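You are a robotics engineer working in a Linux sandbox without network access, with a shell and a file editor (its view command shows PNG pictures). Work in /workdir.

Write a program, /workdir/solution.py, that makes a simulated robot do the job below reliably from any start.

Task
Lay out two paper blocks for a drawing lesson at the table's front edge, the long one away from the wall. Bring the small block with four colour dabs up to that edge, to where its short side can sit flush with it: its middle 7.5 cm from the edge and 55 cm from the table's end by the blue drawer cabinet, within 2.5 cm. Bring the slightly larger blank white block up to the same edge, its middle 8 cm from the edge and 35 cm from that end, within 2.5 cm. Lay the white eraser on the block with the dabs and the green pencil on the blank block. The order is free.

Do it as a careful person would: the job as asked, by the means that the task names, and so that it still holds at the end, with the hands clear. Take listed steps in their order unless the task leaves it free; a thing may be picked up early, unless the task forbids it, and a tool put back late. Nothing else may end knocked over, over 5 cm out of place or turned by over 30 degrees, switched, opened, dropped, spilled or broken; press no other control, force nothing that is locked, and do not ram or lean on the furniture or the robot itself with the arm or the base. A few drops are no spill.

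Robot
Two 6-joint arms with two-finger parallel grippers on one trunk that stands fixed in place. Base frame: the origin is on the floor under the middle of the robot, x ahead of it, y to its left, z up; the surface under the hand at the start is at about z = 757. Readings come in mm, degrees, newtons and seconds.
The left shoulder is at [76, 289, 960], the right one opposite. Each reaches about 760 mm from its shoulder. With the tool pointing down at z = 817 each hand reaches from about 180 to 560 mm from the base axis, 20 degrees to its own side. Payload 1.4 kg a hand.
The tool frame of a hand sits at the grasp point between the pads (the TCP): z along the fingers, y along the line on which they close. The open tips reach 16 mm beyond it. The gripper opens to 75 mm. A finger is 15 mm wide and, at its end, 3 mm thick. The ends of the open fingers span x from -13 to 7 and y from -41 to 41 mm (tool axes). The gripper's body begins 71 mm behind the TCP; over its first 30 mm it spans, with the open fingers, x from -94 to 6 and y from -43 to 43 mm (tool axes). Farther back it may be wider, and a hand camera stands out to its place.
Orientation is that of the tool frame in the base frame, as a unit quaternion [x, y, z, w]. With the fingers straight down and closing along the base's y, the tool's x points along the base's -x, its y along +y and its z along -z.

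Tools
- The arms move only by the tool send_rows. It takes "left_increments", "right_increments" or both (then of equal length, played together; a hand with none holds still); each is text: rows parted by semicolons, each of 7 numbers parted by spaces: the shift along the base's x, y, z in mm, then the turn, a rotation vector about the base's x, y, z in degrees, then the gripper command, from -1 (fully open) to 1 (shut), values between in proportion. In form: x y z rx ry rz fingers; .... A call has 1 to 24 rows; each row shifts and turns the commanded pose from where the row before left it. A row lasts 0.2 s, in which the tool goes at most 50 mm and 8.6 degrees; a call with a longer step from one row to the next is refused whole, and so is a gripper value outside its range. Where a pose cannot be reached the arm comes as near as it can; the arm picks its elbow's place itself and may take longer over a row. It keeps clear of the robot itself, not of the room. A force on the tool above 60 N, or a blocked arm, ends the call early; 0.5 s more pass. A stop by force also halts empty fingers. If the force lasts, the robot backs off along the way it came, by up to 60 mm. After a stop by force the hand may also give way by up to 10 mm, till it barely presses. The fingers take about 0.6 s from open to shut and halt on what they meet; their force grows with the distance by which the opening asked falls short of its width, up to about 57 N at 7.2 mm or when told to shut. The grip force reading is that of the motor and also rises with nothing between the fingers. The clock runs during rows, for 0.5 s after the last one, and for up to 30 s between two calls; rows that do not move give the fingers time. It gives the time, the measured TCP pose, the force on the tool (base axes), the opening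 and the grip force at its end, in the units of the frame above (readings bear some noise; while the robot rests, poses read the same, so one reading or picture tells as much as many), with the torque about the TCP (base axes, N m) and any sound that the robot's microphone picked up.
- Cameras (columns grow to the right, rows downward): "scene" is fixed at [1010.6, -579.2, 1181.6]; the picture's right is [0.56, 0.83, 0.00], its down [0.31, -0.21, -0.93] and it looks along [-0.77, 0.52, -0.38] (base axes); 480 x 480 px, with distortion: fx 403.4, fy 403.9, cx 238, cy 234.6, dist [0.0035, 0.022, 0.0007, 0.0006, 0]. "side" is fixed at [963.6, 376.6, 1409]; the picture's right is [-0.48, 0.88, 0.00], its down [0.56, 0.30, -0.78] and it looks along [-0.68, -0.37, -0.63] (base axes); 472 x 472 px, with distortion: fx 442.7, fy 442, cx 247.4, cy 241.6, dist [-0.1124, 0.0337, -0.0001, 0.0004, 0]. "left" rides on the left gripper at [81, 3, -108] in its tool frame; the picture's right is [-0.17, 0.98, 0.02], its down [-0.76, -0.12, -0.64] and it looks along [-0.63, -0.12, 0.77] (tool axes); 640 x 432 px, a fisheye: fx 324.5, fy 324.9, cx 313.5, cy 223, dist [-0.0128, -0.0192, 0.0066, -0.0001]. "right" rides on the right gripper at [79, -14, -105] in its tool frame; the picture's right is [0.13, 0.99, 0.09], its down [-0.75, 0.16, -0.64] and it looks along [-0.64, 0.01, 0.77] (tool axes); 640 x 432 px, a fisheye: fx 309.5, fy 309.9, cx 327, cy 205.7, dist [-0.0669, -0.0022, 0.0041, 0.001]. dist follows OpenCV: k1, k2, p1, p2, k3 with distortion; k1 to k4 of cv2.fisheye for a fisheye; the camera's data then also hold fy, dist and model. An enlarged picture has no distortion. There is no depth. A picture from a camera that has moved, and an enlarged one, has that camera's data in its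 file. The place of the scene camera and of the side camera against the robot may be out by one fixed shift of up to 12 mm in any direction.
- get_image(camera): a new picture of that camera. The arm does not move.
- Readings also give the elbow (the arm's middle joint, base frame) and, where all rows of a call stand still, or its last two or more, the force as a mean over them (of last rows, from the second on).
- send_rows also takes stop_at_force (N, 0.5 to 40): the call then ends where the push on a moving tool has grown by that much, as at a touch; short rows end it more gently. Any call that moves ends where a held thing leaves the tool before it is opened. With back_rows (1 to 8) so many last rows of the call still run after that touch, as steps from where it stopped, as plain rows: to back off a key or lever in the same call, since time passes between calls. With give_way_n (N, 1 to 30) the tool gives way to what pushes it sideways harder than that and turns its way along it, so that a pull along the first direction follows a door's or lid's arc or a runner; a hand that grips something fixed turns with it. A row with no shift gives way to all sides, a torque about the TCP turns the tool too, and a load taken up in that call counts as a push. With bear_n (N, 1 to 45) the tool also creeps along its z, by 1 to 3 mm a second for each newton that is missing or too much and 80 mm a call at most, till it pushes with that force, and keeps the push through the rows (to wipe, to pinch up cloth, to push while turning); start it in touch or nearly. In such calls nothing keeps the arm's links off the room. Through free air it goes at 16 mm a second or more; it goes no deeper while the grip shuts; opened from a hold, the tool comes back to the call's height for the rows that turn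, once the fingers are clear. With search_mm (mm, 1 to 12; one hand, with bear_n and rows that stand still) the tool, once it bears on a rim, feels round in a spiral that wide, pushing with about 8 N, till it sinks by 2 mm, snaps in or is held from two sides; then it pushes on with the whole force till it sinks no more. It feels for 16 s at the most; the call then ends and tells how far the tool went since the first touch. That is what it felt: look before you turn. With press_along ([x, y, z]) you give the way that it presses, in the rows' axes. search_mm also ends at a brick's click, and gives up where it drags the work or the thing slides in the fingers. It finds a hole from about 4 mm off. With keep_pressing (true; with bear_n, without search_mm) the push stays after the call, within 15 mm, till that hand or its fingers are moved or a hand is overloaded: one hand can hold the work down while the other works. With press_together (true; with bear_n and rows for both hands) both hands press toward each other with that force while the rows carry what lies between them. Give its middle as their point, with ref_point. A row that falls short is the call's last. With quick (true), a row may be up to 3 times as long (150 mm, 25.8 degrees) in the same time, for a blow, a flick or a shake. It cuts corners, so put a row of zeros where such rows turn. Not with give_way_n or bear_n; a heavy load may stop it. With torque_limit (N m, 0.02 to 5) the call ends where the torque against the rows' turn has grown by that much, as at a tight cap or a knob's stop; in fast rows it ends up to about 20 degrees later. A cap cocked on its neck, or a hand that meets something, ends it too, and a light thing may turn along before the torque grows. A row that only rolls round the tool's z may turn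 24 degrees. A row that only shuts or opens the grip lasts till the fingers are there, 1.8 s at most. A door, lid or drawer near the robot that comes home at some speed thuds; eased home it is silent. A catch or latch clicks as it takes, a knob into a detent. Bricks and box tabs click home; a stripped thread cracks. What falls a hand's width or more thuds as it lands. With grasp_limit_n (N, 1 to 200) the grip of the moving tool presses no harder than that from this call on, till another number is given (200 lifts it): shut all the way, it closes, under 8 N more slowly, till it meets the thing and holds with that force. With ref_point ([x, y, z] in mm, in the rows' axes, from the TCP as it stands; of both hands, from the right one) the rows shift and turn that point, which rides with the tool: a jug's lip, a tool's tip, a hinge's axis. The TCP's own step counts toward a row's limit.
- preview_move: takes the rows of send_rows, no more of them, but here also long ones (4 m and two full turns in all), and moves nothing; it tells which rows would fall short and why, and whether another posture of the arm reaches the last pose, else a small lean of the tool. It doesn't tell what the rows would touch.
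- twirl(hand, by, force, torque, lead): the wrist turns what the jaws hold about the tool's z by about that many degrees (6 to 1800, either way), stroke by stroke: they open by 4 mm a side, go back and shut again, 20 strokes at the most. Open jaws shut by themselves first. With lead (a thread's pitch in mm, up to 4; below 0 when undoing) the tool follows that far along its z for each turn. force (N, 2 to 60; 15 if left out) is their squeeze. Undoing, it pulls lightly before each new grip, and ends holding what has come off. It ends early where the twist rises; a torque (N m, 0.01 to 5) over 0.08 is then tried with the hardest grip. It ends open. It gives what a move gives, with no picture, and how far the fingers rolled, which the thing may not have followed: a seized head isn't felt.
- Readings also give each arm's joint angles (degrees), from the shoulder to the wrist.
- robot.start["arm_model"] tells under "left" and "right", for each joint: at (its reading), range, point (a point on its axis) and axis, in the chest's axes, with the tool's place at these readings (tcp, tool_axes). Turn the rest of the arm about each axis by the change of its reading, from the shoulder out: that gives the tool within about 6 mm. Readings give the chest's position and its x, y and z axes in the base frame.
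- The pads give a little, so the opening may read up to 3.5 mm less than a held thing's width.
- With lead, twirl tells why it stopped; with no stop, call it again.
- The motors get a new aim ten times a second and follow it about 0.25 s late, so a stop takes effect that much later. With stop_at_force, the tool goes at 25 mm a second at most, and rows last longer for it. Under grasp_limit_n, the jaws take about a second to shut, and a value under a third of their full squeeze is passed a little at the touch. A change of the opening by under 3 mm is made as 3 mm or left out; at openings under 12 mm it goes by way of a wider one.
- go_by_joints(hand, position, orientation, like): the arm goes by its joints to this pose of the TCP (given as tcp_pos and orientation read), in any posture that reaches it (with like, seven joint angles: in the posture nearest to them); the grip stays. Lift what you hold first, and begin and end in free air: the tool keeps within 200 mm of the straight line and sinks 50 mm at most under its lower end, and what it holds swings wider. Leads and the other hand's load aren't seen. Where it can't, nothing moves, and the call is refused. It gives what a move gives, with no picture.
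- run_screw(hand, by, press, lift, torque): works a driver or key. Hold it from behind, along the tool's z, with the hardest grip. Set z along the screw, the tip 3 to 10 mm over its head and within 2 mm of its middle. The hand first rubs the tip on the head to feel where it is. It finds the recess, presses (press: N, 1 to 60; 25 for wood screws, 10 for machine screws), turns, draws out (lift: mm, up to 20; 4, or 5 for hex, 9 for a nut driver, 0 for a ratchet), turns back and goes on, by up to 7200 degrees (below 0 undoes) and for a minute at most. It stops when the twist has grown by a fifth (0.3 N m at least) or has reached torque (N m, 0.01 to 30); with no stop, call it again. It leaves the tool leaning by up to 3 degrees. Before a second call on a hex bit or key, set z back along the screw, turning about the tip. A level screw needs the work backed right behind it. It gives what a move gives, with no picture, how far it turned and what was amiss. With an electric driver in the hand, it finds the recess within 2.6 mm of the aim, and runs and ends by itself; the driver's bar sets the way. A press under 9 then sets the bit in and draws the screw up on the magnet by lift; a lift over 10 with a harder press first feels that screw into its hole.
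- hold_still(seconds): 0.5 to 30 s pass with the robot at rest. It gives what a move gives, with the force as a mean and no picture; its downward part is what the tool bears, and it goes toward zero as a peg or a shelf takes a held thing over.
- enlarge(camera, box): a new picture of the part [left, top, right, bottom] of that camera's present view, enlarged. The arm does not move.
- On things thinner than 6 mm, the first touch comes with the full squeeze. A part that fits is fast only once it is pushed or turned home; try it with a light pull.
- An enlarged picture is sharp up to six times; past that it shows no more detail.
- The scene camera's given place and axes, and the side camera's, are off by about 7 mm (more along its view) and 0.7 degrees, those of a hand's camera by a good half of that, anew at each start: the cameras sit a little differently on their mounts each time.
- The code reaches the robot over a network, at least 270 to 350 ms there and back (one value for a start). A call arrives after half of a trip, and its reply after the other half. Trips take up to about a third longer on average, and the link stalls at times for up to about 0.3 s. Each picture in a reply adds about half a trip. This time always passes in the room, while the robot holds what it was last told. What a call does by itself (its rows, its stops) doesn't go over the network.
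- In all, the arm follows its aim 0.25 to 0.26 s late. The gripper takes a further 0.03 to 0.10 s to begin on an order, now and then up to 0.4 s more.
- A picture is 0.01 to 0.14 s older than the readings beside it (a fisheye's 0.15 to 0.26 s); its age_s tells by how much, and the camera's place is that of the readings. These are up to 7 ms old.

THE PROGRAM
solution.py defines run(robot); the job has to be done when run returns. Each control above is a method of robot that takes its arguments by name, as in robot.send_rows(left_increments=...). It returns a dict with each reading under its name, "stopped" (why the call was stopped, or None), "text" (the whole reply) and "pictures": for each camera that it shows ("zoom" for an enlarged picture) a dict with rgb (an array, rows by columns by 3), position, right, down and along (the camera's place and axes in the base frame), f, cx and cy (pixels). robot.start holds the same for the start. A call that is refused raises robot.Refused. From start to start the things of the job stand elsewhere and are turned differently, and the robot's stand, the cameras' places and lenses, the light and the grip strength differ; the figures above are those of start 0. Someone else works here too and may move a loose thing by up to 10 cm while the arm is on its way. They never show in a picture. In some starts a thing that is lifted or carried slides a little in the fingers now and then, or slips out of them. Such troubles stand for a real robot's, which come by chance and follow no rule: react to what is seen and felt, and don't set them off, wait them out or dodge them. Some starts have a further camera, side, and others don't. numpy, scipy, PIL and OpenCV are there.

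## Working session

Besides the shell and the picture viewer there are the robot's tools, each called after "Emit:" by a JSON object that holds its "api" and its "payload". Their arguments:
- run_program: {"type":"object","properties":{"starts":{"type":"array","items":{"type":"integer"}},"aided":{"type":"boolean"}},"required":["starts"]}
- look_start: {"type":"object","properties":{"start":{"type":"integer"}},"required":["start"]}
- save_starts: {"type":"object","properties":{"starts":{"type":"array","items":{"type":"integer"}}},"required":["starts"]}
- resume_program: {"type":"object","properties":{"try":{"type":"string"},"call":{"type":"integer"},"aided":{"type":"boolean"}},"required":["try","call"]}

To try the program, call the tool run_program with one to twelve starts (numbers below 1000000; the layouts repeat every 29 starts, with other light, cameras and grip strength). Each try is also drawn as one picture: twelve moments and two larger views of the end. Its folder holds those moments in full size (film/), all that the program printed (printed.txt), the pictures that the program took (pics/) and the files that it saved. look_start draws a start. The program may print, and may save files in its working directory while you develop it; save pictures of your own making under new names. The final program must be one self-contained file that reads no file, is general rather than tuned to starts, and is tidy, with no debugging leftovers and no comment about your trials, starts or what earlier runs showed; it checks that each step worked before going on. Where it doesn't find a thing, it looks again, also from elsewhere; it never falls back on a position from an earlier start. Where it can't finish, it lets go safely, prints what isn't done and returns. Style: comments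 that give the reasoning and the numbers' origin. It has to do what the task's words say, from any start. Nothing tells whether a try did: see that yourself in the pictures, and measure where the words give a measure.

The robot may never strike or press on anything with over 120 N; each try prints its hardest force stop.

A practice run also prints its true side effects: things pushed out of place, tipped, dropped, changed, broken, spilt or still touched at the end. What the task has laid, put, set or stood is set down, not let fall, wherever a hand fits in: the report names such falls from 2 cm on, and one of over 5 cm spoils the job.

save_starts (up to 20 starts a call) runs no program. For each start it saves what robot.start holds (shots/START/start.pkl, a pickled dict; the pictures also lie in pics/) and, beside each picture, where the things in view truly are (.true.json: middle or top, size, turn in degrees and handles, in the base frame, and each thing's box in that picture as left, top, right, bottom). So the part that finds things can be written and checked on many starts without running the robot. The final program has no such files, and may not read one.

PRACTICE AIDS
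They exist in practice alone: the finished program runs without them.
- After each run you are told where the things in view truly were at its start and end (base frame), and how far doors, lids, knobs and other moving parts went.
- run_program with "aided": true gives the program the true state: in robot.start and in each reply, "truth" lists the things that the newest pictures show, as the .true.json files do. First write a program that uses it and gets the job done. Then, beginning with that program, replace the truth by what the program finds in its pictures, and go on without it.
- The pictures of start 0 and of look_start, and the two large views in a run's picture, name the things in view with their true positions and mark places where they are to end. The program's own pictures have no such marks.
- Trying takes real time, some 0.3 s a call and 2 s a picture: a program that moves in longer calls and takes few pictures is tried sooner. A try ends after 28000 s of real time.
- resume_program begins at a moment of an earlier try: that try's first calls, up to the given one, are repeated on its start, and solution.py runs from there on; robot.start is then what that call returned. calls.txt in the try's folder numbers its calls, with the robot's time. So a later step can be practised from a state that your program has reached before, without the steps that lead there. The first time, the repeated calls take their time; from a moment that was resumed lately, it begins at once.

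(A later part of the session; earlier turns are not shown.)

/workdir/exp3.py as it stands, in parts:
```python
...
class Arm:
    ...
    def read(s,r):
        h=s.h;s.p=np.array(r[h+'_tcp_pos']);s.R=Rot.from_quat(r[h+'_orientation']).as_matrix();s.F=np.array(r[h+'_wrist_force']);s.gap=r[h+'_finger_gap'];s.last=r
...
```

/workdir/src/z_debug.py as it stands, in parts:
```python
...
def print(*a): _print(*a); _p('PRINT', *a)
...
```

Emit:
{"api": "run_program", "payload": {"starts": [290008,319009,348010,377011,406012,435013,464014,493015]}}

```text
start 290008: the program ran to its end; ended at 330 s after 224 calls; force stops 0; side effects: none; picture: runs/021_start290008/film.png
truly, at the start (base frame, mm): postcard block middle [453.0, -6.0, 761.0], turned -86.0 degrees; painting table front top [444.0, -324.0, 757.0], turned -86.0 degrees; sketch block middle [472.0, 129.0, 761.0], turned -86.0 degrees; eraser middle [391.0, -189.0, 763.0], turned -66.0 degrees; sketching pencil middle [396.0, 417.0, 760.0], turned 126.0 degrees; round brush middle [627.0, -250.0, 772.0], turned 87.0 degrees
truly, at the end (base frame, mm): postcard block middle [369.0, -28.0, 761.0], turned -86.0 degrees; painting table front top [444.0, -324.0, 757.0], turned -86.0 degrees; sketch block middle [363.0, 171.0, 761.0], turned -86.0 degrees; eraser middle [368.0, -27.0, 771.0], turned 4.0 degrees; sketching pencil middle [350.0, 178.0, 768.0], turned 151.0 degrees; round brush middle [627.0, -250.0, 772.0], turned 87.0 degrees
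truly, parts that move: sketchbook cover turns from 0 (shut) to 180 (open) degrees: 180 at the start, 180 to 180 on the way, 180 at the end; painted page turns from 0 (shut) to 180 (open) degrees: -0 at the start, -0 to -0 on the way, -0 at the end

start 319009: the program ran to its end; ended at 400 s after 289 calls; force stops 0; side effects: none; picture: runs/021_start319009/film.png
truly, at the start (base frame, mm): postcard block middle [558.0, -110.0, 761.0], turned -99.0 degrees; painting table front top [438.0, -312.0, 757.0], turned -91.0 degrees; sketch block middle [512.0, 164.0, 761.0], turned -91.0 degrees; eraser middle [385.0, -187.0, 763.0], turned -136.0 degrees; sketching pencil middle [542.0, 337.0, 760.0], turned -74.0 degrees; ochre yellow paint pan middle [647.0, -510.0, 765.0], turned -99.0 degrees; forest green paint pan middle [640.0, -555.0, 765.0], turned -99.0 degrees; crimson paint pan middle [655.0, -466.0, 765.0], turned -99.0 degrees; white paint pan middle [633.0, -598.0, 765.0], turned -99.0 degrees; lemon yellow paint pan middle [675.0, -514.0, 765.0], turned -99.0 degrees; pine green paint pan middle [667.0, -560.0, 765.0], turned -99.0 degrees; rose madder paint pan middle [682.0, -470.0, 765.0], turned -99.0 degrees; blue grey paint pan middle [660.0, -605.0, 765.0], turned -99.0 degrees; olive green paint pan middle [701.0, -520.0, 765.0], turned -99.0 degrees; black paint pan middle [694.0, -565.0, 765.0], turned -99.0 degrees; round brush middle [662.0, -290.0, 771.0], turned 90.0 degrees
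truly, at the end (base frame, mm): postcard block middle [385.0, -5.0, 761.0], turned -91.0 degrees; painting table front top [438.0, -312.0, 757.0], turned -91.0 degrees; sketch block middle [400.0, 191.0, 761.0], turned -91.0 degrees; eraser middle [381.0, -3.0, 771.0], turned 179.0 degrees; sketching pencil middle [399.0, 190.0, 768.0], turned -34.0 degrees; round brush middle [662.0, -290.0, 771.0], turned 90.0 degrees
truly, parts that move: sketchbook cover turns from 0 (shut) to 180 (open) degrees: 180 at the start, 180 to 180 on the way, 180 at the end; painted page turns from 0 (shut) to 180 (open) degrees: -0 at the start, -0 to -0 on the way, -0 at the end

start 348010: the program ran to its end; ended at 315 s after 234 calls; force stops 0; side effects: none; picture: runs/021_start348010/film.png
truly, at the start (base frame, mm): postcard block middle [414.0, -93.0, 768.0], turned -86.0 degrees; painting table front top [386.0, -311.0, 764.0], turned -86.0 degrees; sketch block middle [435.0, 148.0, 768.0], turned -86.0 degrees; eraser middle [489.0, -216.0, 770.0], turned -65.0 degrees; sketching pencil middle [281.0, 334.0, 767.0], turned -7.0 degrees; round brush middle [588.0, -273.0, 778.0], turned 94.0 degrees
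truly, at the end (base frame, mm): postcard block middle [313.0, -14.0, 768.0], turned -86.0 degrees; painting table front top [386.0, -311.0, 764.0], turned -86.0 degrees; sketch block middle [305.0, 184.0, 768.0], turned -86.0 degrees; eraser middle [312.0, -14.0, 778.0], turned 3.0 degrees; sketching pencil middle [305.0, 187.0, 775.0], turned -29.0 degrees; round brush middle [588.0, -273.0, 778.0], turned 94.0 degrees
truly, parts that move: sketchbook cover turns from 0 (shut) to 180 (open) degrees: 180 at the start, 180 to 180 on the way, 180 at the end; painted page turns from 0 (shut) to 180 (open) degrees: -0 at the start, -0 to -0 on the way, -0 at the end

start 377011: the program ran to its end; ended at 342 s after 253 calls; force stops 0; side effects: none; picture: runs/021_start377011/film.png
truly, at the start (base frame, mm): postcard block middle [423.0, -129.0, 762.0], turned -89.0 degrees; painting table front top [385.0, -369.0, 758.0], turned -89.0 degrees; sketch block middle [490.0, 100.0, 762.0], turned -79.0 degrees; eraser middle [457.0, -346.0, 764.0], turned -87.0 degrees; sketching pencil middle [453.0, 337.0, 761.0], turned 100.0 degrees; crimson paint pan middle [609.0, -531.0, 766.0], turned -87.0 degrees; ochre yellow paint pan middle [612.0, -576.0, 766.0], turned -86.0 degrees; forest green paint pan middle [614.0, -620.0, 766.0], turned -87.0 degrees; rose madder paint pan middle [636.0, -529.0, 766.0], turned -87.0 degrees; lemon yellow paint pan middle [639.0, -573.0, 766.0], turned -86.0 degrees; white paint pan middle [617.0, -665.0, 766.0], turned -87.0 degrees; pine green paint pan middle [642.0, -620.0, 766.0], turned -86.0 degrees; carmine paint pan middle [664.0, -529.0, 766.0], turned -87.0 degrees; olive green paint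 pan middle [666.0, -574.0, 766.0], turned -86.0 degrees; blue grey paint pan middle [644.0, -665.0, 766.0], turned -87.0 degrees; black paint pan middle [669.0, -619.0, 766.0], turned -87.0 degrees
truly, at the end (base frame, mm): postcard block middle [328.0, -66.0, 762.0], turned -88.0 degrees; painting table front top [385.0, -369.0, 758.0], turned -89.0 degrees; sketch block middle [328.0, 125.0, 762.0], turned -89.0 degrees; eraser middle [330.0, -66.0, 772.0], turned 2.0 degrees; sketching pencil middle [321.0, 126.0, 769.0], turned 148.0 degrees; round brush middle [631.0, -322.0, 772.0], turned 91.0 degrees
truly, parts that move: sketchbook cover turns from 0 (shut) to 180 (open) degrees: 180 at the start, 180 to 180 on the way, 180 at the end; painted page turns from 0 (shut) to 180 (open) degrees: -0 at the start, -0 to -0 on the way, -0 at the end
A setback with the blank block: the left hand is stuck.

start 406012: the program ran to its end; ended at 305 s after 229 calls; force stops 0; side effects: none; picture: runs/021_start406012/film.png
truly, at the start (base frame, mm): postcard block middle [461.0, 50.0, 774.0], turned -80.0 degrees; painting table front top [395.0, -272.0, 770.0], turned -86.0 degrees; sketch block middle [455.0, 257.0, 774.0], turned -92.0 degrees; eraser middle [394.0, -244.0, 776.0], turned -177.0 degrees; sketching pencil middle [276.0, 429.0, 773.0], turned 8.0 degrees; round brush middle [544.0, -216.0, 784.0], turned 88.0 degrees; sketchbook cover middle [687.0, 14.0, 771.0], turned to 180.0 degrees (shut 0.0, open 180.0)
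truly, at the end (base frame, mm): postcard block middle [318.0, 21.0, 774.0], turned -86.0 degrees; painting table front top [395.0, -272.0, 770.0], turned -86.0 degrees; sketch block middle [307.0, 221.0, 774.0], turned -85.0 degrees; eraser middle [310.0, 18.0, 784.0], turned -85.0 degrees; sketching pencil middle [312.0, 217.0, 781.0], turned -28.0 degrees; round brush middle [544.0, -216.0, 784.0], turned 88.0 degrees
truly, parts that move: sketchbook cover turns from 0 (shut) to 180 (open) degrees: 180 at the start, 180 to 180 on the way, 180 at the end; painted page turns from 0 (shut) to 180 (open) degrees: -0 at the start, -0 to -0 on the way, -0 at the end

start 435013: the program ran to its end; ended at 318 s after 230 calls; force stops 0; side effects: none; picture: runs/021_start435013/film.png
truly, at the start (base frame, mm): postcard block middle [388.0, -191.0, 764.0], turned -96.0 degrees; painting table front top [379.0, -419.0, 760.0], turned -96.0 degrees; sketch block middle [481.0, 22.0, 764.0], turned -96.0 degrees; eraser middle [479.0, -390.0, 766.0], turned -94.0 degrees; sketching pencil middle [398.0, 272.0, 764.0], turned -5.0 degrees; round brush middle [585.0, -415.0, 775.0], turned 84.0 degrees
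truly, at the end (base frame, mm): postcard block middle [356.0, -114.0, 764.0], turned -96.0 degrees; painting table front top [379.0, -419.0, 760.0], turned -96.0 degrees; sketch block middle [383.0, 82.0, 764.0], turned -96.0 degrees; eraser middle [359.0, -116.0, 774.0], turned -6.0 degrees; sketching pencil middle [383.0, 79.0, 772.0], turned -39.0 degrees; round brush middle [585.0, -415.0, 775.0], turned 84.0 degrees
truly, parts that move: sketchbook cover turns from 0 (shut) to 180 (open) degrees: 180 at the start, 180 to 180 on the way, 180 at the end; painted page turns from 0 (shut) to 180 (open) degrees: -0 at the start, -0 to -0 on the way, -0 at the end

start 464014: the program ran to its end; ended at 346 s after 232 calls; force stops 0; side effects: none; picture: runs/021_start464014/film.png
truly, at the start (base frame, mm): postcard block middle [499.0, -108.0, 769.0], turned -88.0 degrees; painting table front top [436.0, -314.0, 765.0], turned -89.0 degrees; sketch block middle [545.0, 46.0, 769.0], turned -88.0 degrees; eraser middle [483.0, -299.0, 771.0], turned 149.0 degrees; sketching pencil middle [528.0, 309.0, 768.0], turned 95.0 degrees; forest green paint pan middle [658.0, -548.0, 773.0], turned -96.0 degrees; ochre yellow paint pan middle [663.0, -503.0, 773.0], turned -96.0 degrees; white paint pan middle [654.0, -592.0, 773.0], turned -96.0 degrees; crimson paint pan middle [667.0, -459.0, 773.0], turned -96.0 degrees; pine green paint pan middle [685.0, -552.0, 773.0], turned -96.0 degrees; lemon yellow paint pan middle [690.0, -506.0, 773.0], turned -96.0 degrees; blue grey paint pan middle [681.0, -597.0, 773.0], turned -96.0 degrees; rose madder paint pan middle [695.0, -461.0, 773.0], turned -96.0 degrees; round brush middle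 [640.0, -287.0, 780.0], turned 91.0 degrees; black paint pan middle [712.0, -555.0, 773.0], turned -96.0 degrees; olive green paint pan middle [717.0, -511.0, 773.0], turned -96.0 degrees
truly, at the end (base frame, mm): postcard block middle [380.0, -16.0, 769.0], turned -89.0 degrees; painting table front top [436.0, -314.0, 765.0], turned -89.0 degrees; sketch block middle [384.0, 180.0, 769.0], turned -90.0 degrees; eraser middle [383.0, -18.0, 779.0], turned -179.0 degrees; sketching pencil middle [373.0, 184.0, 776.0], turned 147.0 degrees; round brush middle [640.0, -287.0, 780.0], turned 91.0 degrees
truly, parts that move: sketchbook cover turns from 0 (shut) to 180 (open) degrees: 180 at the start, 180 to 180 on the way, 180 at the end; painted page turns from 0 (shut) to 180 (open) degrees: -0 at the start, -0 to -0 on the way, -0 at the end

start 493015: the program ran to its end; ended at 316 s after 232 calls; force stops 0; side effects: none; picture: runs/021_start493015/film.png
truly, at the start (base frame, mm): postcard block middle [511.0, -60.0, 771.0], turned -89.0 degrees; painting table front top [402.0, -342.0, 768.0], turned -95.0 degrees; sketch block middle [517.0, 154.0, 771.0], turned -95.0 degrees; eraser middle [485.0, -242.0, 773.0], turned -91.0 degrees; sketching pencil middle [556.0, 316.0, 771.0], turned -107.0 degrees; ochre yellow paint pan middle [621.0, -552.0, 776.0], turned -100.0 degrees; crimson paint pan middle [630.0, -508.0, 776.0], turned -101.0 degrees; forest green paint pan middle [613.0, -596.0, 776.0], turned -101.0 degrees; round brush middle [607.0, -335.0, 782.0], turned 85.0 degrees; white paint pan middle [605.0, -640.0, 776.0], turned -100.0 degrees; lemon yellow paint pan middle [648.0, -556.0, 776.0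], turned -100.0 degrees; rose madder paint pan middle [657.0, -512.0, 776.0], turned -101.0 degrees; pine green paint pan middle [640.0, -602.0, 776.0], turned -100.0 degrees; blue grey paint pan middle [632.0, -647.0, 776.0], turned -101.0 degrees; olive green paint pan middle [675.0, -563.0, 776.0], turned -100.0 degrees; carmine paint pan middle [683.0, -519.0, 776.0], turned -101.0 degrees
truly, at the end (base frame, mm): postcard block middle [376.0, -36.0, 771.0], turned -95.0 degrees; painting table front top [402.0, -342.0, 768.0], turned -95.0 degrees; sketch block middle [398.0, 160.0, 771.0], turned -95.0 degrees; eraser middle [378.0, -38.0, 781.0], turned -95.0 degrees; sketching pencil middle [386.0, 171.0, 779.0], turned 141.0 degrees; round brush middle [607.0, -335.0, 782.0], turned 85.0 degrees
truly, parts that move: sketchbook cover turns from 0 (shut) to 180 (open) degrees: 180 at the start, 180 to 180 on the way, 180 at the end; painted page turns from 0 (shut) to 180 (open) degrees: -0 at the start, -0 to -0 on the way, -0 at the end
```

```bash
cd /workdir && cat score.py && python3 score.py <<'E'
29028 379 -115 416 -419 -94 404 78
58000 335 -88 387 -388 -91 342 112
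87001 366 -46 456 -338 -83 347 151
116002 343 -18 429 -311 -84 333 176
145003 339 -51 358 -358 -96 364 144
174004 330 22 414 -270 -84 308 229
203005 378 -39 407 -342 -95 401 162
232006 352 -93 400 -392 -91 362 106
261007 343 -43 374 -345 -94 359 154
290008 369 -28 444 -324 -86 363 171
319009 385 -5 438 -312 -91 400 191
348010 313 -14 386 -311 -86 305 184
377011 328 -66 385 -369 -89 328 125
406012 318 21 395 -272 -86 307 221
435013 356 -114 379 -419 -96 383 82
464014 380 -16 436 -314 -89 384 180
493015 376 -36 402 -342 -95 398 160
E
```

```text
"""stdin lines: start  dab_x dab_y  tab_x tab_y tab_yaw  bl_x bl_y"""
import sys,numpy as np
import clean as S
for l in sys.stdin:
    s,dx,dy,tx,ty,a,bx,by=map(float,l.split()); t=S.Place(S.to_base(S.Place(np.array([tx,ty]),a+90),(-130,850)),a+90)
    d=S.to_local(t,(dx,dy))-(75,-550); b=S.to_local(t,(bx,by))-(80,-350)
    print('%d dabbed %+.0f %+.0f (%.0f)  blank %+.0f %+.0f (%.0f)'%(s,*d,np.hypot(*d),*b,np.hypot(*b)))
29028 dabbed -3 +1 (3)  blank +3 -5 (6)
58000 dabbed -2 -1 (2)  blank -4 -1 (4)
87001 dabbed +1 +1 (1)  blank +1 -1 (2)
116002 dabbed +0 +0 (0)  blank +5 -6 (8)
145003 dabbed +4 +3 (5)  blank +3 -0 (3)
174004 dabbed +2 -1 (2)  blank -3 +7 (8)
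203005 dabbed -0 -1 (1)  blank +0 +2 (2)
232006 dabbed +2 -2 (3)  blank +3 -3 (4)
261007 dabbed +3 -1 (3)  blank +0 -3 (3)
290008 dabbed +1 +1 (1)  blank +4 -1 (4)
319009 dabbed -3 +6 (7)  blank +3 +2 (4)
348010 dabbed +3 +1 (3)  blank +4 -1 (4)
377011 dabbed +3 +4 (5)  blank +2 -5 (5)
406012 dabbed -1 -2 (3)  blank -3 -2 (4)
435013 dabbed +0 +1 (1)  blank +2 -1 (2)
464014 dabbed +4 -1 (4)  blank +7 -5 (8)
493015 dabbed +2 +3 (4)  blank +2 -0 (2)
```

```bash
cd /workdir && ls && wc -l solution.py && python3 -c "import ast;ast.parse(open('solution.py').read());print('ok')" && grep -nE "open\(|truth|pickle|imwrite|\.save\(|DEBUG|debug" solution.py; sed -n 1,60p solution.py
```

```text
__pycache__
brief.py
build.sh
cand.py
clean.py
dl.py
drop.sh
ed.py
ef.pkl
ef.py
ef2.py
exp2.py
exp3.py
exp_head.py
fake.py
feat.pkl
feat.py
feat2.pkl
feat2.py
feat3.py
force.sh
geo.py
kin.py
lay29.py
mkdata.py
mont.py
pics
plansim.py
replay.py
ro.py
rp.py
runs
score.py
shots
show.py
slip.py
solution.py
src
start0
t1.py
t10.py
t2.py
t3.py
t4.py
t5.py
t6.py
t7.py
t8.py
t9.py
tl.py
truth.py
1274 solution.py
ok
"""Lay out two paper blocks at the table's front edge, with an eraser and a pencil on them.

The blocks are wider than the jaws, so each is dragged under two spread fingertips or, where it
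clings to the table, pushed by its sides. The eraser and the pencil are then picked up and set
down on them. A fresh picture checks each move. The arms are soft and read some degrees wrong,
so heights are found by touch, and all hand pictures go into one least-squares fit of the
table, the blocks and each arm's errors. Lengths are in mm, angles in degrees.
"""
from collections import namedtuple
from itertools import takewhile

import cv2
import numpy as np
from scipy.ndimage import gaussian_filter, map_coordinates
from scipy.spatial.transform import Rotation

BLANK, DABBED, ERASER, PENCIL = "blank block", "dabbed block", "eraser", "pencil"
BLOCKS = (BLANK, DABBED)
# Nominal length, width and height; the fit lets the blocks differ by some percent.
SIZE = {BLANK: (160, 120, 8), DABBED: (148, 105, 8), ERASER: (50, 21, 12), PENCIL: (171, 8, 7)}
PENCIL_GREEN = 153  # its length without the sharpened point
# From the task, in table axes: x from the front edge inward, y from the cabinet end to the left.
GOAL = {BLANK: (80, -350), DABBED: (75, -550)}
LIES_ON = {PENCIL: BLANK, ERASER: DABBED}

FINGERTIP = np.array([0.0, 0.0, 16.0])  # from the TCP, tool axes
FULL_GAP = 75.0
POINTING_DOWN = np.diag([-1.0, 1.0, -1.0])
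UP = np.array([0.0, 0.0, 1.0])

Place = namedtuple("Place", "xy yaw")  # a thing's middle and the direction of its long side
# Where the fingertips come down, their pose and gap at the block, and the block's way.
Push = namedtuple("Push", "landing tip rot gap places")


class Unfinished(Exception):
    """A step cannot be done."""


# ---------------------------------------------------------------------------------- geometry

def unit(v):
    return v / np.maximum(np.linalg.norm(v, axis=-1, keepdims=True), 1e-12)


def distance(a, b):
    return float(np.linalg.norm(np.subtract(a, b)))


def wrap(angle, period=180.0):
    return (angle + period / 2) % period - period / 2


def turn(vector):
    return Rotation.from_rotvec(vector, degrees=True).as_matrix()


def turn_between(start, end):
    return Rotation.from_matrix(end @ start.T).as_rotvec(degrees=True)
```

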